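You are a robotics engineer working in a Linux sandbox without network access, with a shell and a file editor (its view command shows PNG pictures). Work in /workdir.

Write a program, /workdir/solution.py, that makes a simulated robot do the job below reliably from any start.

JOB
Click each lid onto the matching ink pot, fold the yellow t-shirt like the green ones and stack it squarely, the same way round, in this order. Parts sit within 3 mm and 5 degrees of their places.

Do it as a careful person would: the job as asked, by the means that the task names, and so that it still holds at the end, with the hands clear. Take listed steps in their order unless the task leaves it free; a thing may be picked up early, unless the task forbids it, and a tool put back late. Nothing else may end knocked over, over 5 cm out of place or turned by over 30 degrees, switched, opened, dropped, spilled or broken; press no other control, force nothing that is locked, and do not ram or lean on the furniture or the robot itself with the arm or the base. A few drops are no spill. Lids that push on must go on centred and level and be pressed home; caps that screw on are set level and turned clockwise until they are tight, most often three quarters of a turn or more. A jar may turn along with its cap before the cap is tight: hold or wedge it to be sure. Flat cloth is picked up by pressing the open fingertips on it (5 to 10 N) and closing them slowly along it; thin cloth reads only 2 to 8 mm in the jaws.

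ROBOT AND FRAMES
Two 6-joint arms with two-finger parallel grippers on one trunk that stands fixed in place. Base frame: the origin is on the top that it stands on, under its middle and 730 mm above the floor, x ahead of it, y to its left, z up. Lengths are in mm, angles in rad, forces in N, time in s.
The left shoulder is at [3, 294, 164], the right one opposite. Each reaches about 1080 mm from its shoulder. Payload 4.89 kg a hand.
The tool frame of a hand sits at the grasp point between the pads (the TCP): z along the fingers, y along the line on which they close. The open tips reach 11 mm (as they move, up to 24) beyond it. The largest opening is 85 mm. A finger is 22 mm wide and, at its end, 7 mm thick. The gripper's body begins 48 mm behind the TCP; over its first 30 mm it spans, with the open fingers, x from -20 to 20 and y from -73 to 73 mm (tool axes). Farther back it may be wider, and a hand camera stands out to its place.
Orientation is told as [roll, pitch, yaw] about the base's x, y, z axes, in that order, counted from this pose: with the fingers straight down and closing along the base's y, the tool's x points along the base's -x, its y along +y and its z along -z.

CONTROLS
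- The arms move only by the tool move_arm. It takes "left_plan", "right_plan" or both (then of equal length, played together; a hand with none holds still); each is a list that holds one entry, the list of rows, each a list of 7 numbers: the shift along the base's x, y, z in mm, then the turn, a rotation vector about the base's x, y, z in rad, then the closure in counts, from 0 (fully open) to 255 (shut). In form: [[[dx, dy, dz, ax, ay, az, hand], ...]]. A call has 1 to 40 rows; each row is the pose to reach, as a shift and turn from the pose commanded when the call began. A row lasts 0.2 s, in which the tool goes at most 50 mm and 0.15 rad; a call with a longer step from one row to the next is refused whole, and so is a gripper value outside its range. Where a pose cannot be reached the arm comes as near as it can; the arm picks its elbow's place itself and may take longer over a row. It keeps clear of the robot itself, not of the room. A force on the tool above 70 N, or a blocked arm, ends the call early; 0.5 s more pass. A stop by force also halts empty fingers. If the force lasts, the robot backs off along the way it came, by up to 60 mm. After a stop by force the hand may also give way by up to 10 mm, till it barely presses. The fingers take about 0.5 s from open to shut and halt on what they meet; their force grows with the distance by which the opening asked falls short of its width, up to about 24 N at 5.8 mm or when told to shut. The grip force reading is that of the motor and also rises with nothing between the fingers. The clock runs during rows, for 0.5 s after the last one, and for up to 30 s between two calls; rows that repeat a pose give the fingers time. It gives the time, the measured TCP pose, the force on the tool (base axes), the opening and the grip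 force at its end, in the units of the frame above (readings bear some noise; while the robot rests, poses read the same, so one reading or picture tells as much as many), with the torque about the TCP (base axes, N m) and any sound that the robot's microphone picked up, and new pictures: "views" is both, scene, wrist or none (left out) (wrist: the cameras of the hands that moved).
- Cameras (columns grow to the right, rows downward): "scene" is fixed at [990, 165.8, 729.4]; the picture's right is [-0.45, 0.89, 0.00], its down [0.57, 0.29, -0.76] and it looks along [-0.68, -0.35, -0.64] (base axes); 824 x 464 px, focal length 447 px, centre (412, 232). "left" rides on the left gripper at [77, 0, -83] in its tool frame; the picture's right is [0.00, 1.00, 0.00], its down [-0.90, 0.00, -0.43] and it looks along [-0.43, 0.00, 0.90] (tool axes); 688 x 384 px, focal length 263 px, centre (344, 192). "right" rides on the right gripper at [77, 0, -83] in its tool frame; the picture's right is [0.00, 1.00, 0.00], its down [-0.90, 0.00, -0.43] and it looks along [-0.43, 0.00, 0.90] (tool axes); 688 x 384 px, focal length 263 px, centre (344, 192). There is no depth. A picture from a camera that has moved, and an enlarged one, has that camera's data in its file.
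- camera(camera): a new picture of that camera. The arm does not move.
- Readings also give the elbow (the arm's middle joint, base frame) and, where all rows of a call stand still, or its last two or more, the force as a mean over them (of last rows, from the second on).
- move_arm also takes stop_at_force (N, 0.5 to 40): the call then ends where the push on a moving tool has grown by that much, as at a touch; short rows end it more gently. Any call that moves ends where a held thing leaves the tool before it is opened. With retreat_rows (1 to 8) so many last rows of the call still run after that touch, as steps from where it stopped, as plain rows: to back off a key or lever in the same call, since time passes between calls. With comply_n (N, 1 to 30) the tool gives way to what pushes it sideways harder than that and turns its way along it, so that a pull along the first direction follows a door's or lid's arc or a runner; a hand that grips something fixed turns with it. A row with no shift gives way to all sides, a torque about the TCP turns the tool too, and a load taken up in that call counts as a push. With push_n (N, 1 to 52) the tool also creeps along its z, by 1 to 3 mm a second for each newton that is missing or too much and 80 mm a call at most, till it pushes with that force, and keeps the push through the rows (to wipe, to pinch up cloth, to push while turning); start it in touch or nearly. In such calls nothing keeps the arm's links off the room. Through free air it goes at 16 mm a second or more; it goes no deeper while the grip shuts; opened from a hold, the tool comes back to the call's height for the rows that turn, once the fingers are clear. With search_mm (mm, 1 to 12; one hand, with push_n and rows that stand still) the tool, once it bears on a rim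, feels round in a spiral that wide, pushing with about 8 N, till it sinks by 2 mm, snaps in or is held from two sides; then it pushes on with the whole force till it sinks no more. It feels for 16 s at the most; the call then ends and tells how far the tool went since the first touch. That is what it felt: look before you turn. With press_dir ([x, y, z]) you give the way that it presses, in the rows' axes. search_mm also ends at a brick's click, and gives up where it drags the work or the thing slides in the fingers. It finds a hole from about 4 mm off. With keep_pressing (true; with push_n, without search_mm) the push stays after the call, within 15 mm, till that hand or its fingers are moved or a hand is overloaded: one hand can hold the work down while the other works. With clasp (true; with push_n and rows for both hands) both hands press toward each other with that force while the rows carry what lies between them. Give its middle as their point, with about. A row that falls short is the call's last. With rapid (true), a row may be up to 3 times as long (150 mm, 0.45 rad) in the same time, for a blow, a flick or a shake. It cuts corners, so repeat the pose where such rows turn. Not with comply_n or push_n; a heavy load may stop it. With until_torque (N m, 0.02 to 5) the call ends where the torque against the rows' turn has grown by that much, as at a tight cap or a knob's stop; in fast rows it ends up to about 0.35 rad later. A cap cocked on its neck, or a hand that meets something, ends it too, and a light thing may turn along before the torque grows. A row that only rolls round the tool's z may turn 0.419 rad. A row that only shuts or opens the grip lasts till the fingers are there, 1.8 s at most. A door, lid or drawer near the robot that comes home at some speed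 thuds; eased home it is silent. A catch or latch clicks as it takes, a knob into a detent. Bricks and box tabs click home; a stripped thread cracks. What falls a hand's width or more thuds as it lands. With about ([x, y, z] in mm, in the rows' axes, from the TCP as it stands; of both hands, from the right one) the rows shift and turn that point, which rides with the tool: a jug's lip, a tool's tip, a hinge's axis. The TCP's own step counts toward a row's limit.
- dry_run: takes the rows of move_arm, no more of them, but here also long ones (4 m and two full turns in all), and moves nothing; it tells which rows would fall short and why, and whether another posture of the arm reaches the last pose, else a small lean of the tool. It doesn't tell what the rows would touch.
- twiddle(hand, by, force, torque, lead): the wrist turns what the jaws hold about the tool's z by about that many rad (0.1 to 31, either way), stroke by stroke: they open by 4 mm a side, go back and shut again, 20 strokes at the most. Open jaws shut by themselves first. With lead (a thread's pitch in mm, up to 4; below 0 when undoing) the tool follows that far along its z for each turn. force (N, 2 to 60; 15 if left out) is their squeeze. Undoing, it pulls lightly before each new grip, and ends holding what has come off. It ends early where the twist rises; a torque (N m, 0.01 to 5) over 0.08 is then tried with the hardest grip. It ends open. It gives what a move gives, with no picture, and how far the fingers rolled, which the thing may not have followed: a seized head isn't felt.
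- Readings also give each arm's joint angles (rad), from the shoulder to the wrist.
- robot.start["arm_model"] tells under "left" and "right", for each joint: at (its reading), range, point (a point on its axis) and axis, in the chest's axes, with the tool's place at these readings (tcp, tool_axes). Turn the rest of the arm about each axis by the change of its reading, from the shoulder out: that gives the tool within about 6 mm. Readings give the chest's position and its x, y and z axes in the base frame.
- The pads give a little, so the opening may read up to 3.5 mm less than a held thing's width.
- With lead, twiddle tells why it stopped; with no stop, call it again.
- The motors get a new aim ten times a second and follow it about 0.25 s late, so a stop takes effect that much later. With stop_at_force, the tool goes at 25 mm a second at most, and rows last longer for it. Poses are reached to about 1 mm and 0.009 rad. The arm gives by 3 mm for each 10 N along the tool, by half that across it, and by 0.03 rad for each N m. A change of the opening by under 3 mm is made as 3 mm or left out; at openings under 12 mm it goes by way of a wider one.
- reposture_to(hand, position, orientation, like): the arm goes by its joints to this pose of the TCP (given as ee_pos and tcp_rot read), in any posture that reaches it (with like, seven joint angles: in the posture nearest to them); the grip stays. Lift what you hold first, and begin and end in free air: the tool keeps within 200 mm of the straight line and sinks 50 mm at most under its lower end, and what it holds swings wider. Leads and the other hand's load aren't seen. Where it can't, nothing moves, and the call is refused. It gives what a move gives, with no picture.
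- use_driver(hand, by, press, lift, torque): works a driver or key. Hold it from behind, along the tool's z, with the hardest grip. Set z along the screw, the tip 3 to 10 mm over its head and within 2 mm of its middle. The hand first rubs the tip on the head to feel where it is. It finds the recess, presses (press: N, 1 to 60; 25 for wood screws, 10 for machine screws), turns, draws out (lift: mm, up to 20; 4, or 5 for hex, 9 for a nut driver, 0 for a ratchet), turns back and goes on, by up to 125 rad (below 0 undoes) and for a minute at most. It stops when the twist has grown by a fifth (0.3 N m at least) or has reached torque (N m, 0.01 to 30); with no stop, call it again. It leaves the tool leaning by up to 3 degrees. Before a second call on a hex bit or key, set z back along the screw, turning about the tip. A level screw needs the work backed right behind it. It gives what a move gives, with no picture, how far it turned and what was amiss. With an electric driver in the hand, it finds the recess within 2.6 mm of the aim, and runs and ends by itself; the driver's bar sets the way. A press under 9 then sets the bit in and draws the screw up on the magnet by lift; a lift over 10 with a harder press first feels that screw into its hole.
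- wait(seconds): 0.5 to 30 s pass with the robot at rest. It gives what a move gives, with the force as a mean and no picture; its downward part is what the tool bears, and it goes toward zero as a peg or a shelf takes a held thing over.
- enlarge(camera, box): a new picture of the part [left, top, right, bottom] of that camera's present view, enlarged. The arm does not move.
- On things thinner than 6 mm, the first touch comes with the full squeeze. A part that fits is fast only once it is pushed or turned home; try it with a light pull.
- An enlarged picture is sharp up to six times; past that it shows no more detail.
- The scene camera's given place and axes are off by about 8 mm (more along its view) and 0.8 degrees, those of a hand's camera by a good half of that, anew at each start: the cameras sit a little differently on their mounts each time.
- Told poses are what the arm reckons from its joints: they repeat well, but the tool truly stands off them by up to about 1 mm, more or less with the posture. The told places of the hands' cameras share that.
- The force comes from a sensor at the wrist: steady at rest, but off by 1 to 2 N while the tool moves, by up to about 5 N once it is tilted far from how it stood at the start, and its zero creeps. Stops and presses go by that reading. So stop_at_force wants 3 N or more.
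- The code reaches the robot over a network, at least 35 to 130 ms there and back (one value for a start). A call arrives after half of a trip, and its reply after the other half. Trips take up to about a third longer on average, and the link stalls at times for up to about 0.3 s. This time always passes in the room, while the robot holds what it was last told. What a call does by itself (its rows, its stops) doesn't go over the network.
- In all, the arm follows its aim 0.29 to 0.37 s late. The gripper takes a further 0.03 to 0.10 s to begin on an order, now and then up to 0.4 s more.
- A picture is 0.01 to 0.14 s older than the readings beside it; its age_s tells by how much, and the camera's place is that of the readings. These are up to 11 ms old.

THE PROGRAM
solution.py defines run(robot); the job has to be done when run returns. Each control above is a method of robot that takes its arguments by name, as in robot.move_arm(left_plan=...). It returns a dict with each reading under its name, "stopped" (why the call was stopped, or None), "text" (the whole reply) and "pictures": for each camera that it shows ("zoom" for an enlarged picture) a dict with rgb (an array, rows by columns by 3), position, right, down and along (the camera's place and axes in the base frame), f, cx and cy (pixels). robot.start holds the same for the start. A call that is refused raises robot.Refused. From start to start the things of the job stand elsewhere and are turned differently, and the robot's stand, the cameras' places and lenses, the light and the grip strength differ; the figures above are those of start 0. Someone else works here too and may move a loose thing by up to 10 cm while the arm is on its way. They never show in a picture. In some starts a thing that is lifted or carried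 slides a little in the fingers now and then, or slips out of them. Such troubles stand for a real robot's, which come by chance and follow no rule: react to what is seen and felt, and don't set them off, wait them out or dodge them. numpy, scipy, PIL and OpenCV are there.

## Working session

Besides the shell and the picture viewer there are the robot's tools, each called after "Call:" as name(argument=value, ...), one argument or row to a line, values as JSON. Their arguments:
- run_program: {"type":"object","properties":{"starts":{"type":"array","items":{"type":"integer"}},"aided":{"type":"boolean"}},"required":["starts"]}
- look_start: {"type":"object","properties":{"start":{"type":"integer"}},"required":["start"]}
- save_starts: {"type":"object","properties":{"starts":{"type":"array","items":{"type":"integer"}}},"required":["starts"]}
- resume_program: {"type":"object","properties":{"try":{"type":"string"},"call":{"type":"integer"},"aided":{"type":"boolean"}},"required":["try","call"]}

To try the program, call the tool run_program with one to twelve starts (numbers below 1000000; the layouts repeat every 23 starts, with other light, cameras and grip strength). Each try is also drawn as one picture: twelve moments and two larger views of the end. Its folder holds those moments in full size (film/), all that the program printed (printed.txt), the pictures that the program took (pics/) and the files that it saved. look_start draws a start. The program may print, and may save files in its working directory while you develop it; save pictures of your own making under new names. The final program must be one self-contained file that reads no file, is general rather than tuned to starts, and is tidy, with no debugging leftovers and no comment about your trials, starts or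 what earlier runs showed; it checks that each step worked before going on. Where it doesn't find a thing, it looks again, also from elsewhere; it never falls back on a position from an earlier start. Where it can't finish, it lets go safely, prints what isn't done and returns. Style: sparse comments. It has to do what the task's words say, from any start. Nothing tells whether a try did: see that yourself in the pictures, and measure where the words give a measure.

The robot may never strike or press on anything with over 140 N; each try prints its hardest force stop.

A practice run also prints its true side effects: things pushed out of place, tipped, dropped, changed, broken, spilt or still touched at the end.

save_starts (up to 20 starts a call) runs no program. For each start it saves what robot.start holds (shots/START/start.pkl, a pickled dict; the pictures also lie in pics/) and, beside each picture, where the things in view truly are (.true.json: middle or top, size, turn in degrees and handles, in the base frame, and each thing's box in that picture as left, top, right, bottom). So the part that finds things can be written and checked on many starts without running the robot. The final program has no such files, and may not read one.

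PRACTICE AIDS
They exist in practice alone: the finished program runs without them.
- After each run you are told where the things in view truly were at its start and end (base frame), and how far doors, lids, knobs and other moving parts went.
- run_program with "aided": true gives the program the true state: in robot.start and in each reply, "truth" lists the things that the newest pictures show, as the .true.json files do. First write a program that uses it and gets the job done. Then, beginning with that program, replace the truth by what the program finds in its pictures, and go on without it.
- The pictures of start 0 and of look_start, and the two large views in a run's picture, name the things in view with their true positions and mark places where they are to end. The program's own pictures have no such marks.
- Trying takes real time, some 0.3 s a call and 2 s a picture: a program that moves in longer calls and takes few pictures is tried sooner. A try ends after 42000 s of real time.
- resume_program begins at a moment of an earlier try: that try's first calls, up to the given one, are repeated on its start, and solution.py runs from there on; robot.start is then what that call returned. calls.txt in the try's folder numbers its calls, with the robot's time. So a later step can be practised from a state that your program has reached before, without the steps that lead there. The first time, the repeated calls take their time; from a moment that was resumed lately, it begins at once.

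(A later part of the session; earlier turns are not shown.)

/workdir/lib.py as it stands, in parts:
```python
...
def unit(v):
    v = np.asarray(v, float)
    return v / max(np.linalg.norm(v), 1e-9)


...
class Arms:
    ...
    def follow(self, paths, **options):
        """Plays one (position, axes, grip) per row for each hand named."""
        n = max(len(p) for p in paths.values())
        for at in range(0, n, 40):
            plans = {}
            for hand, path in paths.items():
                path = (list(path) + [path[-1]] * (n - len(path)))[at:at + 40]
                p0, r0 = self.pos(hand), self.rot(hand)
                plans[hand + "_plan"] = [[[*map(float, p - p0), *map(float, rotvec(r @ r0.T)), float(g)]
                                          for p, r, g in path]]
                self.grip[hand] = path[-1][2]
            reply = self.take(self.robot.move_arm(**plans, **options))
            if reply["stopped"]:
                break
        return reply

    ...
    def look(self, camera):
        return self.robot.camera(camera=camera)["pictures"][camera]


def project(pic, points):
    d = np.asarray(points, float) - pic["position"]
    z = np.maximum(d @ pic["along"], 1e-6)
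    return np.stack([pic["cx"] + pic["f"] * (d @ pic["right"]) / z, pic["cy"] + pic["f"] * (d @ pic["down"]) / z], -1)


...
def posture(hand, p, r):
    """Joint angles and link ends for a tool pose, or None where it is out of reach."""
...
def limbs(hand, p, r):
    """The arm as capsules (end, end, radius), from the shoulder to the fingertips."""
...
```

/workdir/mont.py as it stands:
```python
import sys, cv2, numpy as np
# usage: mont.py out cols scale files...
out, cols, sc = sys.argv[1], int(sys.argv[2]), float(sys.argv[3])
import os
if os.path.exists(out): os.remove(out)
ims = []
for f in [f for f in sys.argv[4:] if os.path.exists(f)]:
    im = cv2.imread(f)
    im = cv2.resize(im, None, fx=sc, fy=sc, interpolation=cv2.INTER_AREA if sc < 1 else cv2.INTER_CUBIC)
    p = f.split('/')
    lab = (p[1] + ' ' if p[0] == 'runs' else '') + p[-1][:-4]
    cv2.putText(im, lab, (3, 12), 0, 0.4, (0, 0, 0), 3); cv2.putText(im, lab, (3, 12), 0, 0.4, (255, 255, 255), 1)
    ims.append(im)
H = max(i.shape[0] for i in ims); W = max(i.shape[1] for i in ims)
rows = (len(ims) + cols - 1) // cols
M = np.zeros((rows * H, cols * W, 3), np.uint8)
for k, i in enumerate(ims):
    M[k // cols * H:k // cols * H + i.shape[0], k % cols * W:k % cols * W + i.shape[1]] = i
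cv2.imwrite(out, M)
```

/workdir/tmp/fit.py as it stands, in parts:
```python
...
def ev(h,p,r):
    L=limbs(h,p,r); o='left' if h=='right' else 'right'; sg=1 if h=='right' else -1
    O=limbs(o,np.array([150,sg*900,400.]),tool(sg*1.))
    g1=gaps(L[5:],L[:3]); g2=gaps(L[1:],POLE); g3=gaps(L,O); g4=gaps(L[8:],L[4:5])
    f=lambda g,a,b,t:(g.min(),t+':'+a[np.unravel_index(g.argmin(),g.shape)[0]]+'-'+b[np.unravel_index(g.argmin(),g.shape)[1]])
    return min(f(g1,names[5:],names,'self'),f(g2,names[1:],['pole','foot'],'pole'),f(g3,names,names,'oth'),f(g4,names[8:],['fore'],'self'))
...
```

```bash
cd /workdir && cat runs/011_start0/log.txt | cut -c1-260 | sed 's/stopped in row//; s/(left hand): the force on the tool//; s/\[\] {}//'; cd runs/011_start0; python3 ../../mont.py ../../tmp/m.png 5 0.6 j?.png m?.png
```

```text
[9] up t=6.5  [418.1, 183.1, 99.9] w 36.5 F [0.3, -0.2, -0.6] ink [421,100,21] t0 blac[418,183,80] t0 
[9] black 0 [317.0158397   98.18494973  21.        ] [ -0.1  -0.1 -19.9]
[13] g t=8.9  [318.0, 98.2, 64.3] w 36.5 F [0.1, -0.2, 0.2] ink [421,100,21] t0 blac[318,98,44] t0 
[18] h t=11.0  7 (left hand): the force on the too [317.4, 98.7, 54.4] w 36.5 F [-0.2, -0.5, 0.9] ink [421,100,21] t0 blac[317,98,34] t0 ["stopped in row 7  changed by as much as was asked; the commanded pose now
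[22] i t=12.5  [317.4, 98.7, 54.2] w 36.5 F [-0.3, -0.4, 5.8] ink [421,100,21] t0 blac[317,98,34] t0 
[26] j t=14.6  [316.7, 97.9, 77.6] w 0.0 F [-0.4, -0.3, -0.4] ink [421,100,21] t0 blac[317,98,34] t0 
[31] k t=17.4  11 (left hand): the force on the to [317.3, 97.7, 63.3] w 0.0 F [0.0, -0.4, 0.9] ink [421,100,21] t0 blac[317,98,34] t0 ["stopped in row 11  changed by as much as was asked; the commanded pose now 
[35] l10 t=19.1  [317.6, 97.7, 62.9] w 0.0 F [-1.1, -1.2, 10.5] ink [421,100,21] t0 blac[317,98,34] t0 
[39] l20 t=20.9  [317.5, 97.4, 61.6] w 0.0 F [-3.8, -0.8, 17.6] ink [421,100,21] t0 blac[317,98,33] t0 ['heard: snap'] {}
[43] l30 t=22.6  [317.7, 97.1, 61.4] w 0.0 F [-5.0, 1.4, 29.8] ink [421,100,21] t0 blac[318,98,33] t0 
[47] l40 t=24.3  [318.1, 97.2, 61.3] w 0.0 F [-6.9, 2.6, 38.3] ink [422,100,21] t0 blac[318,98,33] t0 
[51] l50 t=26.0  [318.5, 97.0, 61.2] w 0.0 F [-5.1, 2.7, 48.1] ink [422,100,21] t0 blac[319,97,33] t0 
[53] m t=26.9  [315.5, 99.7, 81.5] w 0.0 F [0.1, -0.3, -0.3] ink [423,100,21] t0 blac[319,97,33] t0 
[61] up t=32.0  [482.2, 184.8, 100.0] w 36.5 F [0.1, -0.3, -1.0] ink [423,100,21] t0 purp[482,185,79] t0 
[61] purple 1 [369.00791985  99.09247487  21.        ] [ -0.2   0.2 -21. ]
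[65] g t=34.6  [370.9, 99.8, 63.7] w 36.5 F [-0.3, -0.3, -0.1] ink [423,100,21] t0 purp[371,99,43] t1 
[70] h t=36.6  7 (left hand): the force on the too [370.3, 99.2, 55.0] w 36.5 F [-0.2, -0.4, 0.8] ink [423,100,21] t0 purp[370,99,35] t1 ["stopped in row 7  changed by as much as was asked; the commanded pose now
[73] i t=38.1  [371.0, 98.9, 54.9] w 36.5 F [-0.6, 0.2, 5.4] ink [423,100,21] t0 purp[371,99,34] t0 
[77] j t=40.9  [369.0, 99.3, 77.8] w 0.0 F [0.0, 0.0, -0.6] ink [423,100,21] t0 purp[371,99,34] t0 
[81] k t=43.6  10 (left hand): the force on the to [370.4, 99.4, 63.3] w 0.0 F [-0.2, 0.0, 1.2] ink [423,100,21] t0 purp[371,99,34] t0 ["stopped in row 10  changed by as much as was asked; the commanded pose now 
[85] l10 t=45.3  [370.4, 98.9, 62.6] w 0.0 F [-2.3, 0.6, 9.7] ink [423,100,21] t0 purp[371,99,34] t0 
[89] l20 t=47.0  [370.1, 98.8, 61.7] w 0.0 F [-4.1, 2.6, 19.7] ink [423,100,21] t0 purp[371,98,33] t0 ['heard: snap'] {}
[92] l30 t=48.7  [370.7, 98.8, 61.5] w 0.0 F [-6.2, 3.6, 29.7] ink [423,99,21] t0 purp[371,98,33] t0 
[95] l40 t=50.5  [371.2, 98.5, 61.3] w 0.0 F [-7.5, 2.4, 39.7] ink [424,99,21] t0 purp[372,98,33] t0 
[98] l50 t=52.2  [371.6, 98.0, 61.3] w 0.0 F [-6.8, 3.1, 47.3] ink [424,99,21] t0 purp[373,98,33] t0 
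[100] m t=53.1  [368.9, 100.7, 81.0] w 0.0 F [-0.4, -0.3, -0.4] ink [425,99,21] t0 purp[373,98,33] t0 
[109] up t=58.5  [254.7, 171.4, 99.5] w 35.9 F [-0.1, -0.6, -0.7] ink [425,99,21] t0 red [254,171,76] t13 
[109] red 2 [421. 100.  21.] [ -0.7  -0.4 -23.5]
[115] g t=61.6  [423.4, 99.9, 64.3] w 35.9 F [-0.4, -0.3, 0.0] ink [425,99,21] t0 red [423,100,41] t12 
[119] h t=63.2  5 (left hand): the force on the too [423.6, 100.3, 59.7] w 35.9 F [0.1, -0.2, -0.1] ink [424,100,21] t0 red [423,100,37] t8 ["stopped in row 5  changed by as much as was asked; the commanded pose 
[123] i t=64.7  [424.3, 100.0, 58.1] w 35.9 F [-0.1, 0.3, 5.6] ink [423,100,21] t0 red [423,100,35] t5 
[127] j t=67.1  [422.7, 99.7, 77.8] w 0.0 F [-0.2, 0.0, -0.7] ink [423,100,21] t0 red [423,100,34] t0 
[131] k t=69.8  10 (left hand): the force on the to [424.0, 99.8, 63.2] w 0.0 F [-0.2, -0.4, 0.9] ink [423,100,21] t0 red [423,100,34] t0 ["stopped in row 10  changed by as much as was asked; the commanded pose n
[135] l10 t=71.5  [424.7, 99.9, 62.9] w 0.0 F [-1.7, 0.6, 8.2] ink [423,100,21] t0 red [424,100,34] t0 
[139] l20 t=73.2  [424.4, 99.8, 61.8] w 0.0 F [-4.7, 2.1, 20.9] ink [424,100,21] t0 red [424,100,33] t0 ['heard: snap'] {}
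[142] l30 t=74.9  [424.8, 99.9, 61.7] w 0.0 F [-3.1, 1.5, 27.8] ink [424,100,21] t0 red [424,100,33] t0 
[146] l40 t=76.6  [425.0, 99.4, 61.4] w 0.0 F [-5.9, 3.7, 40.8] ink [424,99,21] t0 red [424,99,33] t0 
[149] l50 t=78.3  [425.5, 99.1, 61.4] w 0.0 F [-7.4, 4.8, 48.8] ink [425,99,21] t0 red [425,99,33] t0 
[151] m t=79.2  [421.6, 101.4, 80.1] w 0.0 F [-0.2, 0.1, -0.6] ink [425,99,21] t0 red [425,99,33] t0 
[158] up t=84.1  [542.5, 162.9, 100.3] w 35.9 F [0.1, -0.2, -1.0] ink [425,99,21] t0 blue[542,163,80] t0 
[158] blue -1.5 [472.99208015 100.90752513  21.        ] [ -0.5   0.1 -20.3]
[163] g t=86.5  [472.2, 100.7, 63.2] w 35.9 F [0.3, -0.2, -0.4] ink [425,99,21] t0 blue[472,101,43] t0 
[166] h t=87.8  3 (left hand): the force on the too [472.2, 100.8, 61.3] w 35.9 F [0.1, -0.3, 1.0] ink [425,99,21] t0 blue[472,101,41] t0 ["stopped in row 3  changed by as much as was asked; the commanded pose no
[169] i t=89.3  [472.5, 100.8, 60.9] w 35.9 F [-0.9, 0.0, 5.1] ink [425,99,21] t0 blue[472,101,41] t3 
[175] j t=92.0  [471.4, 100.7, 77.7] w 0.0 F [0.2, 0.1, -0.4] ink [425,99,21] t0 blue[418,-69,18] t90 
[181] k t=95.2  12 (left hand): the force on the to [471.9, 100.9, 59.5] w 0.0 F [0.0, -0.2, 0.7] ink [425,99,21] t0 blue[311,-526,18] t90 ["stopped in row 12  changed by as much as was asked; the commanded pose 
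[186] l10 t=96.9  [472.0, 100.8, 59.3] w 0.0 F [-2.7, 1.0, 10.3] ink [425,99,21] t0 blue[299,-581,18] t90 
[190] l20 t=98.7  [472.0, 100.8, 59.1] w 0.0 F [-5.4, 2.3, 20.3] ink [425,99,21] t0 blue[299,-581,18] t90 
[194] l30 t=100.4  [472.1, 100.8, 59.0] w 0.0 F [-8.6, 4.1, 30.8] ink [425,99,21] t0 blue[299,-581,18] t90 
[198] l40 t=102.1  [472.4, 100.5, 59.0] w 0.0 F [-9.9, 4.5, 38.1] ink [426,99,21] t0 blue[299,-581,18] t90 
[202] l50 t=103.8  [472.8, 100.5, 58.9] w 0.0 F [-11.7, 3.5, 49.9] ink [426,99,20] t0 blue[299,-581,18] t90 
[204] m t=104.7  [470.9, 102.1, 80.8] w 0.0 F [-0.2, -0.1, -0.5] ink [426,99,21] t0 blue[299,-581,18] t90 
[212] up t=109.7  [356.3, 182.6, 100.6] w 36.5 F [0.1, 0.0, -0.6] ink [426,99,21] t0 gree[356,182,81] t0 
[212] green 3 [524.9841603  101.81505027  21.        ] [ -0.3  -0.6 -19.6]
[216] g t=112.6  [529.0, 102.5, 63.4] w 36.5 F [0.0, -0.5, -0.1] ink [426,99,21] t0 gree[529,102,43] t0 
[220] h t=114.6  7 (left hand): the force on the too [528.6, 101.7, 54.5] w 36.5 F [0.7, -0.2, 1.0] ink [425,98,21] t0 gree[528,102,34] t0 ["stopped in row 7  changed by as much as was asked; the commanded pose n
[224] i t=116.1  [528.9, 101.5, 54.3] w 36.5 F [0.1, -0.2, 5.3] ink [425,98,21] t0 gree[529,101,34] t0 
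[228] j t=118.9  [527.6, 102.8, 77.9] w 0.0 F [0.0, 0.0, -0.7] ink [425,98,21] t0 gree[528,102,34] t0 
[233] k t=121.5  10 (left hand): the force on the to [528.3, 101.5, 63.3] w 0.0 F [0.2, 0.0, 0.5] ink [425,98,21] t0 gree[529,101,34] t0 ["stopped in row 10  changed by as much as was asked; the commanded pose no
[237] l10 t=123.2  [528.7, 101.4, 62.8] w 0.0 F [-1.8, 0.9, 9.5] ink [425,98,21] t0 gree[529,101,34] t0 
[240] l20 t=125.0  [529.0, 101.2, 62.2] w 0.0 F [-1.5, 0.2, 20.0] ink [425,98,21] t0 gree[529,101,34] t1 
[244] l30 t=126.7  [529.1, 101.6, 61.5] w 0.0 F [-3.4, 1.9, 28.4] ink [425,98,21] t0 gree[529,101,33] t0 ['heard: snap'] {}
[247] l40 t=128.4  [529.5, 101.2, 61.3] w 0.0 F [-5.9, 2.4, 40.2] ink [426,98,21] t0 gree[530,101,33] t0 
[251] l50 t=130.1  [530.0, 100.9, 61.0] w 0.0 F [-6.9, 1.2, 49.3] ink [426,98,21] t0 gree[530,101,33] t0 
[253] m t=131.2  [526.4, 103.0, 78.5] w 0.0 F [-0.2, -0.3, -0.7] ink [426,98,21] t0 gree[530,101,33] t0 
```

View /workdir/tmp/m.png

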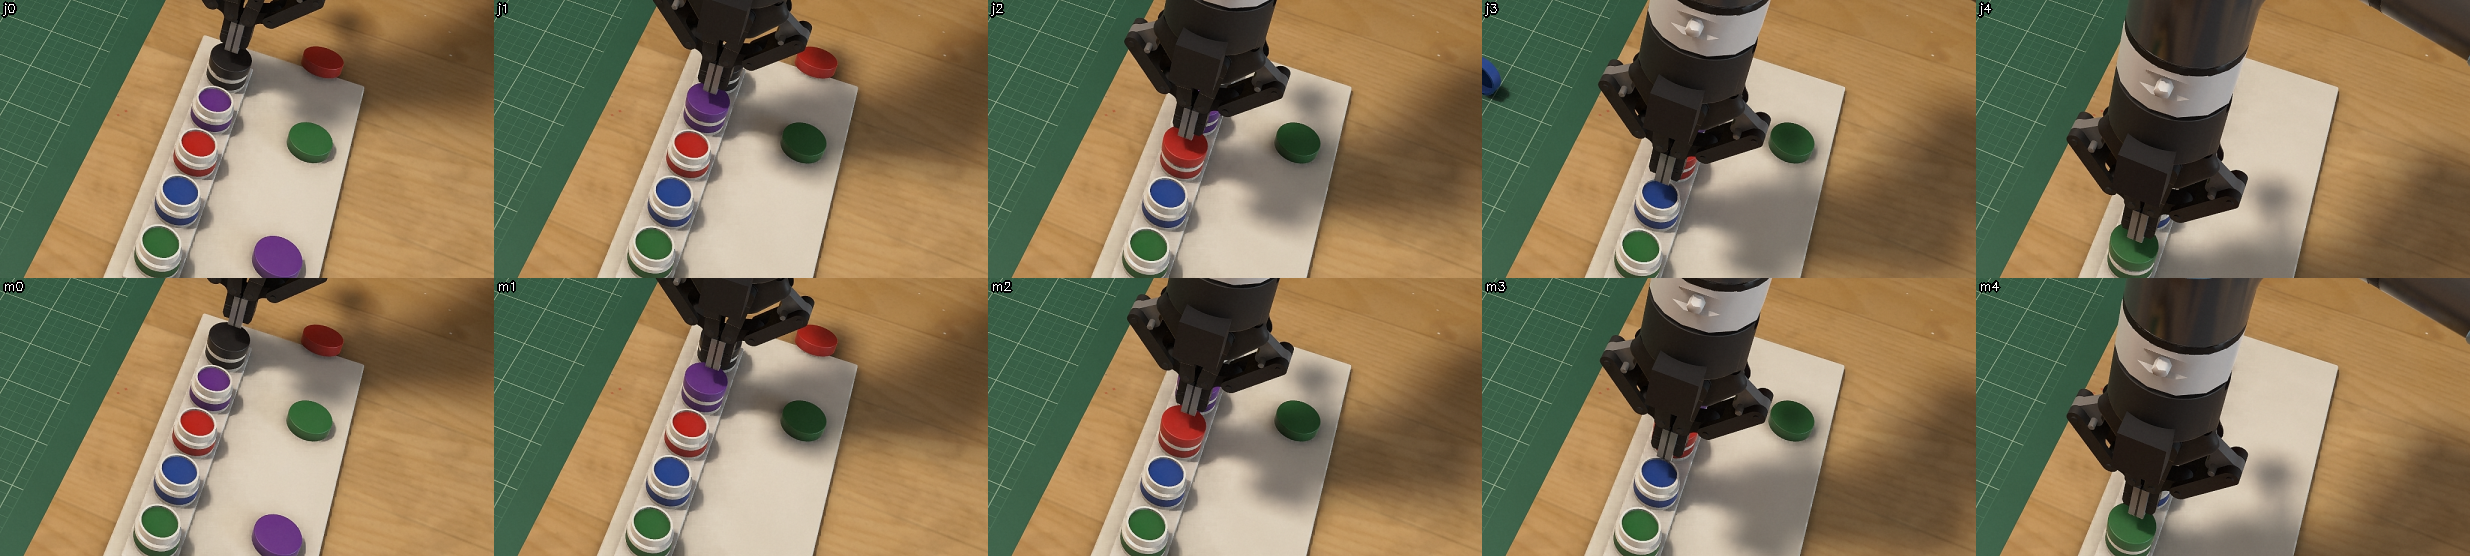

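```bash
cd /workdir
ls runs/010_start0 runs/010_start0/film; python3 mont.py tmp/m.png 2 1 shots/5/pics/000_scene.png shots/15/pics/000_scene.png shots/16/pics/000_scene.png shots/15/pics/000_left.png; cat tmp/fit.py | head -50
```

```text
runs/010_start0:
a.png
b.png
c.png
calls.txt
d.png
e.png
f.png
f2.png
film
film.png
g.png
h.png
i10.png
i20.png
i30.png
i45.png
k.png
l.png
log.txt
pics
printed.txt
solution.py

runs/010_start0/film:
00_0s.png
01_0s.png
02_6s.png
03_6s.png
04_11s.png
05_11s.png
06_17s.png
07_17s.png
08_23s.png
09_23s.png
10_23s.png
11_23s.png
import sys; sys.path.insert(0,'/workdir')
from lib import *
import pickle,re
np.set_printoptions(precision=0,suppress=True,linewidth=200)
D=pickle.load(open('runs/009_start4/dry.pkl','rb'))[0]
POLE=[(np.array([0,0,0.]),np.array([0,0,1200.]),20),(np.array([0,0,0.]),np.array([0,0,60.]),45)]
names='base sh upper elbow fore w1 w2 w3 knuck cam fing'.split()
def ev(h,p,r):
    L=limbs(h,p,r); o='left' if h=='right' else 'right'; sg=1 if h=='right' else -1
    O=limbs(o,np.array([150,sg*900,400.]),tool(sg*1.))
    g1=gaps(L[5:],L[:3]); g2=gaps(L[1:],POLE); g3=gaps(L,O); g4=gaps(L[8:],L[4:5])
    f=lambda g,a,b,t:(g.min(),t+':'+a[np.unravel_index(g.argmin(),g.shape)[0]]+'-'+b[np.unravel_index(g.argmin(),g.shape)[1]])
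    return min(f(g1,names[5:],names,'self'),f(g2,names[1:],['pole','foot'],'pole'),f(g3,names,names,'oth'),f(g4,names[8:],['fore'],'self'))
import collections
ok=collections.defaultdict(list); bad=collections.defaultdict(list); bd=collections.defaultdict(list)
for h,p,r,mid,t in D:
    g,n=ev(h,p,r)
    if t.startswith('every'): ok[n].append(g)
    elif '(row 2: the arm would meet' in t:
        bad[n].append(g); s=float(re.search(r'short by ([\d.]+)',t)[1]); q=p+unit(mid-p)*s
        if posture(h,q,r): g,n=ev(h,q,r); bd[n].append(g)
for n in sorted(set(ok)|set(bad)): print(n,'ok',np.sort(ok[n])[:6],'bad',np.sort(bad[n])[::-1][:5],len(bad[n]),'edge',np.percentile(bd[n],[10,50,90]) if bd[n] else '')
```

View /workdir/tmp/m.png

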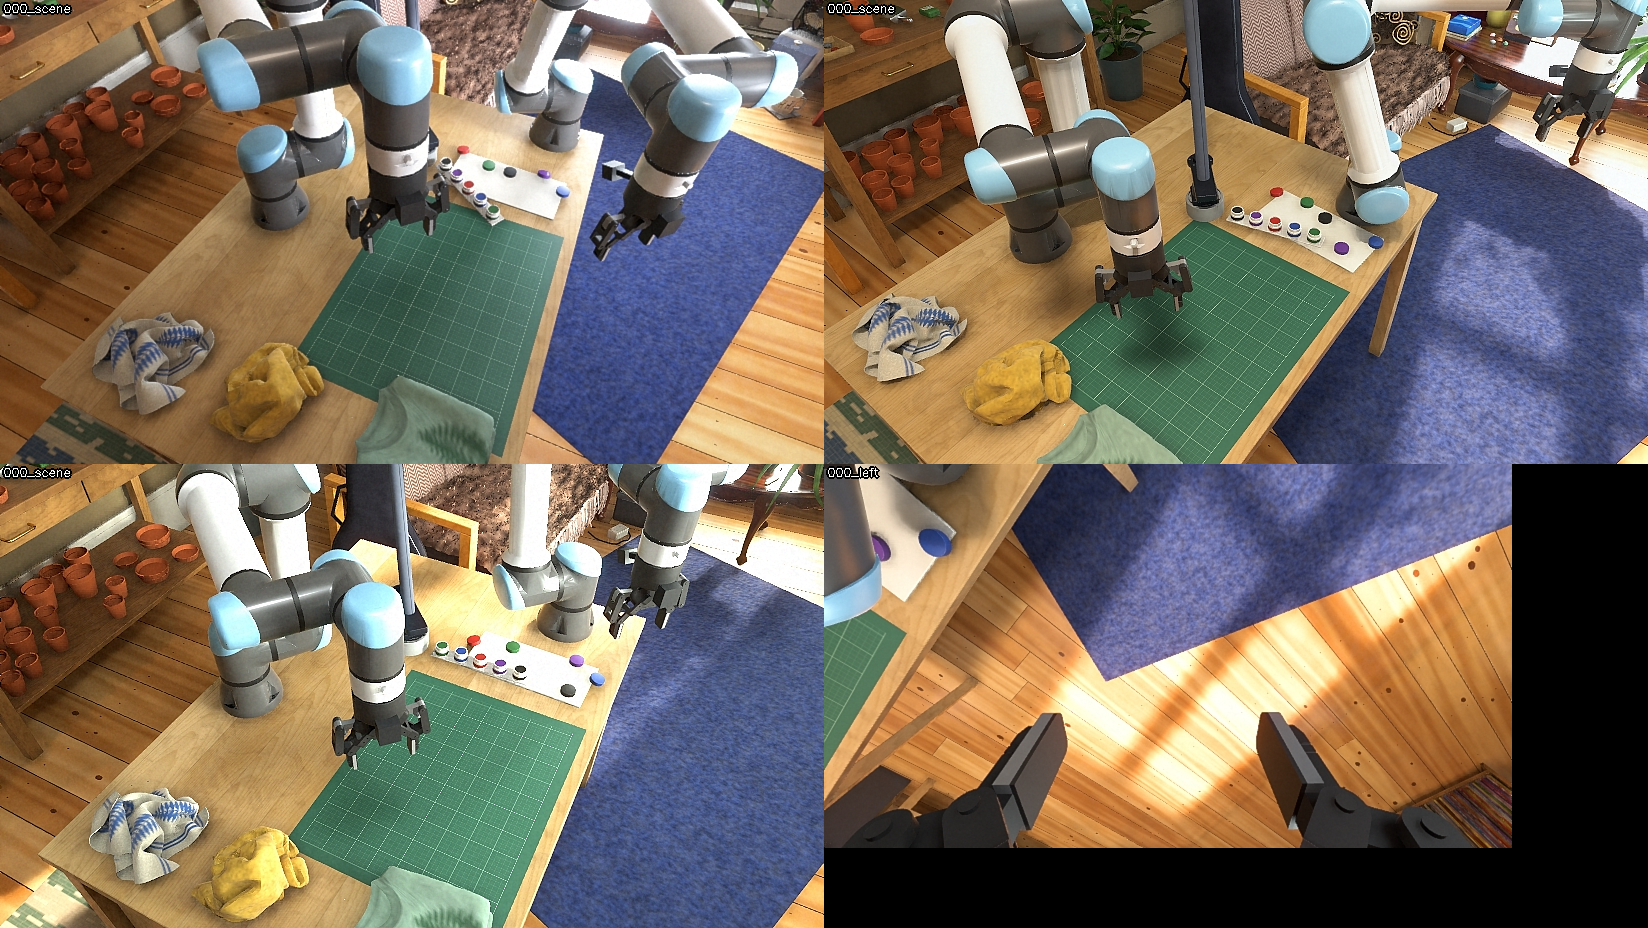

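```bash
cd /workdir && cat > tmp/pole.py <<'EOF'
import sys; sys.path.insert(0,'/workdir')
from lib import *
import pickle
np.set_printoptions(precision=1,suppress=True,linewidth=200)
ims=[]
for s in range(23):
    st=pickle.load(open('shots/%d/start.pkl'%s,'rb'))
    pic=st['pictures']['scene']; pic={k:np.array(v) if isinstance(v,list) else v for k,v in pic.items()}
    im=pic['rgb'][...,::-1].copy()
    P=project(pic,[[0,0,z] for z in range(0,901,100)])
    for p in P: cv2.circle(im,tuple(int(x) for x in p),2,(0,0,255),-1)
    x=int(P[0,0]); x=min(max(x,100),724)
    c=im[:260,x-100:x+100]
    cv2.putText(c,'%d %s'%(s,pic['position'].astype(int)),(2,250),0,0.4,(0,0,0),1)
    ims.append(c)
ims.append(ims[0]*0)
cv2.imwrite('tmp/m.png',np.vstack([np.hstack(ims[i:i+8]) for i in (0,8,16)]))
EOF
python3 tmp/pole.py
```

```text
(no output)
```

View /workdir/tmp/m.png

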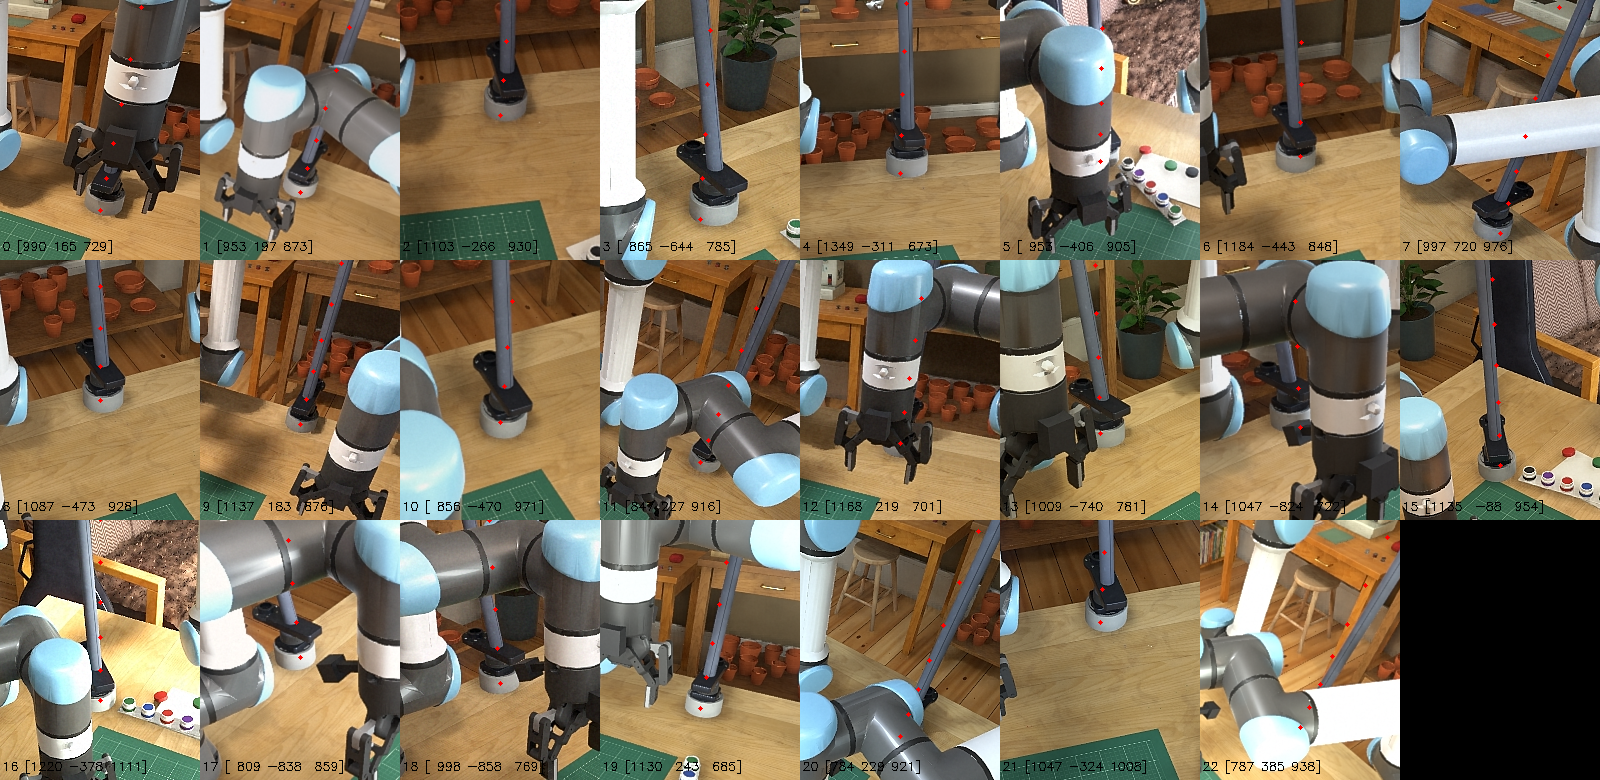

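```bash
cd /workdir && cat src/e7.py; cat > tmp/fit2.py <<'EOF'
exec(open('tmp/fit.py').read().split('import collections')[0])
def near(L):
    best=(1e9,)
    for n,(a,b,r) in zip(names,L):
        if n=='base': continue
        for t in np.linspace(0,1,21):
            p=a+(b-a)*t
            g=np.hypot(p[0],p[1])-r
            if g<best[0]: best=(round(g),n,p)
    return best
for h,p,r,mid,t in D:
    g,n=ev(h,p,r)
    if t.startswith('every') and n.startswith('pole') and g<15: print('ok ',h,near(limbs(h,p,r)))
for h,p,r,mid,t in D:
    if '(row 2: the arm would meet' in t:
        s=float(re.search(r'short by ([\d.]+)',t)[1]); q=p+unit(mid-p)*s
        if posture(h,q,r):
            g,n=ev(h,q,r)
            if n.startswith('pole'): print('edge',h,near(limbs(h,q,r)),s)
EOF
python3 tmp/fit2.py | sed 's/array//' | sort -k1,1 -k4,4 | head -90
```

```text
def run(robot):
    A = Arms(robot); rng = np.random.default_rng(start_no()); out = []
    for hand, other, sg in (('right', 'left', 1), ('left', 'right', -1)):
        A.follow(A.route({other: [([450, sg * 500, 400], tool(0)), ([150, sg * 900, 400], tool(sg * 1.0))], hand: [([500, -sg * 300, 350], tool(0))]}))
        p0, r0 = A.pos(hand), A.rot(hand)
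        n = 0
        while n < 700:
            kind = rng.random()
            if kind < .55: p = np.array([rng.uniform(100, 400), -sg * rng.uniform(50, 700), rng.choice([25, 25, rng.uniform(20, 400)])])
            else: p = np.array([rng.uniform(-80, 450), -sg * rng.uniform(-500, 250), rng.choice([25, 25, rng.uniform(20, 400)])])
            w = p - BASES[hand]; a = rng.uniform(-np.pi, np.pi)
            r = lean(tool(yaw_of(w) + rng.uniform(-2, 2)), [np.cos(a), np.sin(a)], rng.choice([0, rng.uniform(0, 1), rng.uniform(0, 1)]))
            if not reachable(hand, p, r, 0.1): continue
            n += 1
            mid = np.array([max(p[0] + 150, 450), p[1] * .7 + p0[1] * .3, max(p[2], 150)])
            rows = [[*map(float, q - p0), *map(float, rotvec(rr @ r0.T)), 0.0] for q, rr in ((mid, r), (p, r))]
            try: t = robot.dry_run(**{hand + '_plan': [rows]})['text']
            except robot.Refused as e: t = 'REF ' + str(e)
            out.append((hand, p, r, mid, t))
    keep('dry', out)
edge left (-2, 'cam', ([ 12.,  19., 140.])) 36.0
edge left (21, 'cam', ([41., 20., 99.])) 48.0
edge left (59, 'cam', ([ 12.,  82., 170.])) 102.0
edge left (6, 'cam', ([ 20., -23., 155.])) 173.0
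edge left (6, 'cam', ([ 27., -14., 145.])) 74.0
edge left (6, 'cam', ([ 29.,   6., 152.])) 53.0
edge left (8, 'cam', ([ 22., -24., 126.])) 19.0
edge right (-2, 'cam', ([  7., -21., 130.])) 19.0
edge right (-2, 'cam', ([ 13., -18., 198.])) 84.0
edge right (-2, 'cam', ([ 16.,  15., 159.])) 149.0
edge right (12, 'cam', ([ -0., -36., 140.])) 27.0
edge right (2, 'cam', ([ 26.,   4., 139.])) 46.0
edge right (28, 'cam', ([ 44., -27.,  91.])) 28.0
edge right (3, 'cam', ([ 22., -16., 153.])) 105.0
edge right (41, 'cam', ([ 65.,   3., 140.])) 58.0
edge right (5, 'cam', ([ 29.,   2., 138.])) 45.0
edge right (7, 'cam', ([ 31.,   1., 136.])) 56.0
edge left (26, 'elbow', ([ 15.,  83., 460.])) 294.0
edge left (34, 'elbow', ([ 21.,  89., 468.])) 77.0
edge left (35, 'elbow', ([  3.,  93., 469.])) 78.0
edge left (43, 'elbow', ([ 93.,  38., 400.])) 301.0
edge left (44, 'elbow', ([ 95.,  38., 401.])) 54.0
edge left (5, 'elbow', ([ 32.,  54., 412.])) 12.0
edge left (51, 'elbow', ([ 79.,  75., 453.])) 5.0
edge left (9, 'elbow', ([ 27.,  61., 412.])) 7.0
edge left (9, 'elbow', ([ 30.,  60., 413.])) 39.0
edge right (10, 'elbow', ([-31., -60., 420.])) 30.0
edge right (15, 'elbow', ([ 20., -70., 403.])) 98.0
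edge right (17, 'elbow', ([ 18., -73., 448.])) 163.0
edge right (2, 'elbow', ([ 27., -53., 410.])) 16.0
edge right (31, 'elbow', ([ 16., -88., 465.])) 294.0
edge right (32, 'elbow', ([ 15., -89., 466.])) 45.0
edge right (39, 'elbow', ([ 29., -93., 472.])) 83.0
edge right (41, 'elbow', ([ 57., -81., 462.])) 163.0
edge right (49, 'elbow', ([  33., -102.,  448.])) 17.0
edge right (52, 'elbow', ([ 82., -73., 451.])) 96.0
edge right (52, 'elbow', ([-75., -80., 427.])) 25.0
edge left (-3, 'fing', ([ -1.,  15., 352.])) 24.0
edge left (-40, 'fore', ([ -2.,   0., 371.])) 50.0
edge left (28, 'fore', ([ 70.,  -3., 397.])) 28.0
edge left (-1, 'knuck', ([ 26.,  20., 216.])) 122.0
edge left (38, 'knuck', ([ 66.,  31., 117.])) 78.0
edge left (40, 'knuck', ([ 73.,  11., 120.])) 91.0
edge left (42, 'knuck', ([ 74., -16., 102.])) 21.0
edge left (43, 'knuck', ([ -6.,  76., 101.])) 44.0
edge left (45, 'knuck', ([22., 76., 87.])) 12.0
edge left (51, 'knuck', ([ 81., -26., 154.])) 31.0
edge left (70, 'knuck', ([100., -29., 113.])) 54.0
edge right (17, 'knuck', ([ 42., -28., 181.])) 100.0
edge right (27, 'knuck', ([ 52., -32., 131.])) 153.0
edge right (29, 'knuck', ([ 51.,  36., 119.])) 68.0
edge right (36, 'knuck', ([ 42., -56., 100.])) 19.0
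edge right (42, 'knuck', ([ 45., -61., 107.])) 41.0
edge right (49, 'knuck', ([ 75., -35., 106.])) 22.0
edge right (53, 'knuck', ([ 84.,  23., 123.])) 81.0
edge right (64, 'knuck', ([ 89., -39., 109.])) 157.0
edge right (18, 'w1', ([  2.,  62., 544.])) 20.0
edge left (-1, 'w2', ([ 39.,  13., 290.])) 94.0
edge left (-10, 'w2', ([ 31.,  10., 220.])) 144.0
edge left (-14, 'w2', ([ 28.,   3., 238.])) 120.0
edge left (-15, 'w2', ([ 25., -11., 255.])) 186.0
edge left (-16, 'w2', ([ 25.,   7., 239.])) 69.0
edge left (-2, 'w2', ([ 39.,   7., 281.])) 51.0
edge left (-21, 'w2', ([ 20.,   8., 265.])) 263.0
edge left (-25, 'w2', ([ 13., -11., 293.])) 113.0
edge left (-25, 'w2', ([ 15.,  -8., 285.])) 73.0
edge left (-28, 'w2', ([ 13.,   3., 293.])) 89.0
edge left (-29, 'w2', ([ 12.,   5., 293.])) 117.0
edge left (-5, 'w2', ([ 36.,  10., 192.])) 68.0
edge left (-9, 'w2', ([-13., -30., 399.])) 90.0
edge left (10, 'w2', ([ 35., -39., 193.])) 41.0
edge left (15, 'w2', ([ 22., -53., 254.])) 37.0
edge left (2, 'w2', ([ 43.,   8., 297.])) 64.0
edge left (31, 'w2', ([ 67.,  31., 312.])) 149.0
edge left (9, 'w2', ([ 30., -42., 203.])) 159.0
edge right (-19, 'w2', ([ 23.,  -1., 266.])) 30.0
edge right (-2, 'w2', ([ 38., -14., 179.])) 34.0
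edge right (-24, 'w2', ([ 18.,  -3., 269.])) 23.0
edge right (-26, 'w2', ([ 15.,  -6., 283.])) 197.0
edge right (-8, 'w2', ([  6.,  33., 302.])) 162.0
edge right (12, 'w2', ([  0.,  54., 276.])) 157.0
edge right (26, 'w2', ([ 65., -19., 299.])) 141.0
edge right (3, 'w2', ([ 43., -13., 273.])) 19.0
edge right (36, 'w2', ([ 70., -36., 269.])) 6.0
edge right (54, 'w2', ([ 70.,  67., 298.])) 34.0
edge left (-13, 'w3', ([ 23., -23., 271.])) 291.0
edge left (-17, 'w3', ([ 17.,  23., 285.])) 124.0
edge left (-35, 'w3', ([  5.,  -9., 519.])) 116.0
edge left (-5, 'w3', ([ 24.,  33., 224.])) 16.0
edge left (-8, 'w3', ([ 29., -25., 249.])) 310.0
```

```bash
cd /workdir && python3 tmp/fit2.py | sed 's/array//' | grep '^ok'; python3 tmp/fit.py | grep pole; python3 - <<'EOF'
import pickle,collections,re
D=pickle.load(open('/workdir/runs/009_start4/dry.pkl','rb'))[0]
c=collections.Counter(re.sub(r'[-\d.]+','N',t) for *_,t in D)
for k,v in c.most_common(12): print(v,k)
EOF
```

```text
ok  right (-7, 'fore', ([ 34.,   9., 370.]))
ok  right (24, 'w2', ([ 65.,  10., 262.]))
ok  right (4, 'w2', ([ 44., -14., 542.]))
ok  right (7, 'w2', ([ 48., -13., 267.]))
ok  right (8, 'w3', ([ 54.,   7., 243.]))
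ok  right (50, 'knuck', ([ 55., -63.,  95.]))
ok  right (0, 'w2', ([ 36.,  22., 267.]))
ok  right (34, 'elbow', ([ -4., -92., 466.]))
ok  right (14, 'fore', ([ 56.,  -2., 507.]))
ok  right (-3, 'w2', ([ 39.,  -5., 208.]))
ok  right (30, 'w2', ([ 69., -20., 279.]))
ok  right (20, 'knuck', ([  9., -53., 410.]))
ok  right (26, 'w2', ([ 68.,  -7., 299.]))
ok  right (-4, 'w2', ([ 36., -13., 267.]))
ok  right (40, 'w3', ([ 61., -61., 283.]))
ok  right (29, 'elbow', ([ 31., -81., 460.]))
ok  right (-9, 'w2', ([ 31.,  11., 246.]))
ok  right (27, 'w3', ([ 71., -14., 231.]))
ok  right (-22, 'w2', ([ 19.,  -8., 561.]))
ok  right (32, 'w2', ([ 71., -21., 411.]))
ok  right (31, 'w2', ([ 70.,  19., 410.]))
ok  right (-12, 'w2', ([ 21.,  21., 372.]))
ok  right (29, 'fore', ([ 71.,  -3., 561.]))
ok  right (-35, 'w1', ([  2.,   9., 561.]))
ok  right (14, 'w2', ([ 44.,  34., 341.]))
ok  right (26, 'fore', ([ 68.,   0., 389.]))
ok  right (-7, 'w2', ([ 32.,  13., 580.]))
ok  right (23, 'fore', ([ 64., -12., 473.]))
ok  left (31, 'fore', ([ 72.,   9., 358.]))
ok  left (19, 'w2', ([ 51., -34., 267.]))
ok  left (20, 'elbow', ([ 36.,  69., 439.]))
ok  left (19, 'w2', ([ 54., -29., 470.]))
ok  left (-13, 'fore', ([ 28.,  -8., 380.]))
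ok  left (21, 'fore', ([ 63.,   3., 388.]))
ok  left (28, 'elbow', ([ 25.,  82., 426.]))
ok  left (32, 'w2', ([ 25., -69., 267.]))
ok  left (4, 'cam', ([  9.,  27., 125.]))
ok  left (-25, 'fore', ([-13.,  11., 520.]))
ok  left (11, 'w2', ([ 51.,  14., 255.]))
ok  left (25, 'w2', ([ 64.,  19., 602.]))
ok  left (20, 'fore', ([ 62.,  -4., 364.]))
ok  left (-5, 'fore', ([ 36.,  -3., 371.]))
ok  left (20, 'w2', ([ 59., -19., 218.]))
ok  left (-22, 'fore', ([-20.,   1., 444.]))
ok  left (23, 'w3', ([ 68.,  13., 270.]))
ok  left (33, 'w2', ([ 72., -21., 267.]))
ok  left (28, 'w3', ([ 60.,  43., 267.]))
ok  left (4, 'elbow', ([ 26.,  57., 428.]))
ok  left (20, 'cam', ([ 18.,  39., 125.]))
ok  left (-29, 'w2', ([ 13.,   3., 623.]))
ok  left (1, 'w3', ([ 46.,  -9., 191.]))
ok  left (2, 'w2', ([ 27., -35., 548.]))
pole:cam-foot ok [18. 26. 31. 32. 35. 35.] bad [-34. -35.] 2 edge [-9. -9. -6.]
pole:cam-pole ok [-16.  -0.  15.  19.  25.  35.] bad [ -8. -15. -22. -22. -23.] 11 edge [-22. -15. -12.]
pole:elbow-pole ok [-16.  -0.   8.   9.  14.  16.] bad [ 37.  28.  19. -11. -15.] 21 edge [-12.  13.  31.]
pole:fing-foot ok [32. 52. 76. 95.] bad [  3.   1. -13. -18. -28.] 8 edge [-6. 20. 30.]
pole:fing-pole ok [25.] bad [] 0 edge [-23. -23. -23.]
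pole:fore-pole ok [-47. -42. -34. -27. -25.  -6.] bad [ 13.  12.  -7.  -9. -10.] 17 edge [-53. -26.   1.]
pole:knuck-foot ok [12. 14. 16. 17. 17. 21.] bad [12.  6.  5.  1.  0.] 14 edge [ 5. 10. 28.]
pole:knuck-pole ok [ 0. 26. 29. 46. 52. 52.] bad [-19. -30. -44. -52.] 4 edge [-17.  -3.   5.]
pole:sh-foot ok [177. 177. 178. 182. 183.] bad [] 0 edge 
pole:upper-pole ok [ 48.  73. 103. 123.] bad [] 0 edge 
pole:w1-pole ok [-55.  54.  62.] bad [-14. -18. -27. -35. -36.] 11 edge [-2. -2. -2.]
pole:w2-foot ok [18. 26.] bad [] 0 edge 
pole:w2-pole ok [-49. -42. -32. -29. -27. -24.] bad [-10. -31. -32. -47. -56.] 9 edge [-45. -29.  -9.]
pole:w3-pole ok [-19. -12.   3.   7.   8.  18.] bad [ 42. -33. -41. -56. -62.] 5 edge [-48. -30.  -1.]
1104 every row is in reach
45 right hand would fall short: row N (row N: the arm would meet the other arm; short by N mm and N rad; no clear posture reaches the last pose from here)
39 left hand would fall short: row N (row N: the arm would meet the other arm; short by N mm and N rad; no clear posture reaches the last pose from here)
32 left hand would fall short: row N (row N: the arm would meet the robot's body; short by N mm and N rad; no clear posture reaches the last pose from here; it does with the tool turned by [N, N, N] rad about the base axes)
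29 left hand would fall short: row N (row N: the arm would meet the other arm; short by N mm and N rad; no clear posture reaches the last pose from here; it does with the tool turned by [N, N, N] rad about the base axes)
24 right hand would fall short: row N (row N: the arm would meet the robot's body; short by N mm and N rad; no clear posture reaches the last pose from here)
24 right hand would fall short: row N (row N: the arm would meet the robot's body; short by N mm and N rad; no clear posture reaches the last pose from here; it does with the tool turned by [N, N, N] rad about the base axes)
21 left hand would fall short: row N (row N: the arm would meet the robot's body; short by N mm and N rad; no clear posture reaches the last pose from here)
12 right hand would fall short: row N, N (row N: joint N at its end (N is at the shoulder); short by N mm and N rad; another posture of the arm reaches the last pose)
12 left hand would fall short: row N (row N: the arm would meet the robot's body; short by N mm and N rad; another posture of the arm reaches the last pose)
11 left hand would fall short: row N, N (row N: joint N at its end (N is at the shoulder); short by N mm and N rad; another posture of the arm reaches the last pose)
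10 right hand would fall short: row N (row N: the arm would meet the other arm; short by N mm and N rad; no clear posture reaches the last pose from here; it does with the tool turned by [N, N, N] rad about the base axes)
```

```bash
cd /workdir && python3 tmp/fit.py | grep -v pole | cut -c1-150; python3 - <<'EOF'
import pickle
st=pickle.load(open('/workdir/shots/0/start.pkl','rb'))
for j in st['arm_model']['left']['joints'] if 'joints' in st['arm_model']['left'] else [st['arm_model']['left']]: print(j)
EOF
```

```text
oth:cam-base ok [16. 17. 24. 32. 46. 53.] bad [-27. -53. -54. -56. -58.] 14 edge [18. 18. 19.]
oth:cam-sh ok [13. 15. 20. 24. 27. 28.] bad [13.  5. -3. -3. -5.] 18 edge [-5.  6. 17.]
oth:cam-upper ok [ 37.  47. 106.] bad [-5.] 1 edge [15. 20. 27.]
oth:fing-base ok [] bad [ -6. -70.] 2 edge [6. 6. 6.]
oth:fing-sh ok [52. 70. 81.] bad [] 0 edge 
oth:knuck-base ok [42. 47.] bad [ 23.  10.  -2.  -3. -14.] 21 edge [14. 23. 31.]
oth:knuck-sh ok [ 13.  31.  37. 119.] bad [ 11.  -2. -11. -84.] 4 edge [ 7. 15. 23.]
oth:knuck-upper ok [ 21.  71. 123. 149.] bad [ 17. -10. -40. -41. -44.] 6 edge [18. 25. 37.]
oth:w2-upper ok [] bad [-77. -83. -83.] 3 edge 
oth:w3-base ok [16. 41.] bad [ -1. -21. -32. -34. -39.] 10 edge [15. 15. 16.]
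oth:w3-elbow ok [13.] bad [ 11.   9. -22. -31. -54.] 5 edge [13. 18. 33.]
oth:w3-sh ok [] bad [ 14.  -9. -24. -25. -27.] 32 edge [16. 16. 16.]
oth:w3-upper ok [28. 77.] bad [-22. -41. -44.] 3 edge [-5.  4. 29.]
self:cam-fore ok [ 7. 15. 17. 24. 26. 27.] bad [8.] 1 edge 
self:cam-sh ok [13. 22. 36. 42. 47. 54.] bad [48. 32.] 2 edge [22. 38. 53.]
self:fing-base ok [65. 72. 84. 89.] bad [54. 34.] 2 edge [49. 49. 49.]
self:fing-sh ok [45. 45. 50. 52. 54. 69.] bad [ 24.  14. -11. -14. -32.] 5 edge [15. 28. 53.]
self:fing-upper ok [ 70.  75. 132. 133.] bad [-22.] 1 edge 
self:knuck-fore ok [52. 57. 59. 62. 66. 68.] bad [43. 33.] 2 edge [34. 35. 35.]
self:knuck-sh ok [43. 48. 52. 53. 53. 56.] bad [60. 26. 25. 10.  3.] 9 edge [18. 33. 44.]
self:knuck-upper ok [99.] bad [] 0 edge 
self:w1-base ok [71. 82.] bad [] 0 edge [32. 32. 32.]
self:w2-upper ok [60. 60. 60. 61. 61. 61.] bad [] 0 edge 
{'at': [0.42481, 0.03543, 0.0, 1.50063, 1.53537, 1.57027, 0.42446], 'range': [[-2.96706, 2.96706], [-1.65806, 1.95477], [0.0, 0.0], [0.03491, 2.86234], [-1.15192, 4.76475], [-2.96706, 2.96706], [-3.05433, 3.05433]], 'point': [[60.0, 420.0, 0.0], [3.1, 294.3, 0.0], [3.1, 294.3, 0.0], [70.8, 407.4, 424.8], [427.8, 246.0, 438.4], [375.4, 130.3, 438.4], [466.5, 89.0, 338.3]], 'axis': [[0.0, 0.0, -1.0], [0.4121, 0.9111, 0.0], [0.0, 0.0, 0.0], [0.4121, 0.9111, 0.0], [-0.4121, -0.9111, 0.0], [0.9111, -0.4121, -0.0007], [0.0008, 0.0001, 1.0]], 'slides': [False, False, False, False, False, False, False], 'tcp': [466.3, 89.0, 196.3], 'tool_axes': [[-1.0, 0.0003, 0.0008], [0.0003, 1.0, -0.0001], [-0.0008, -0.0001, -1.0]]}
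```

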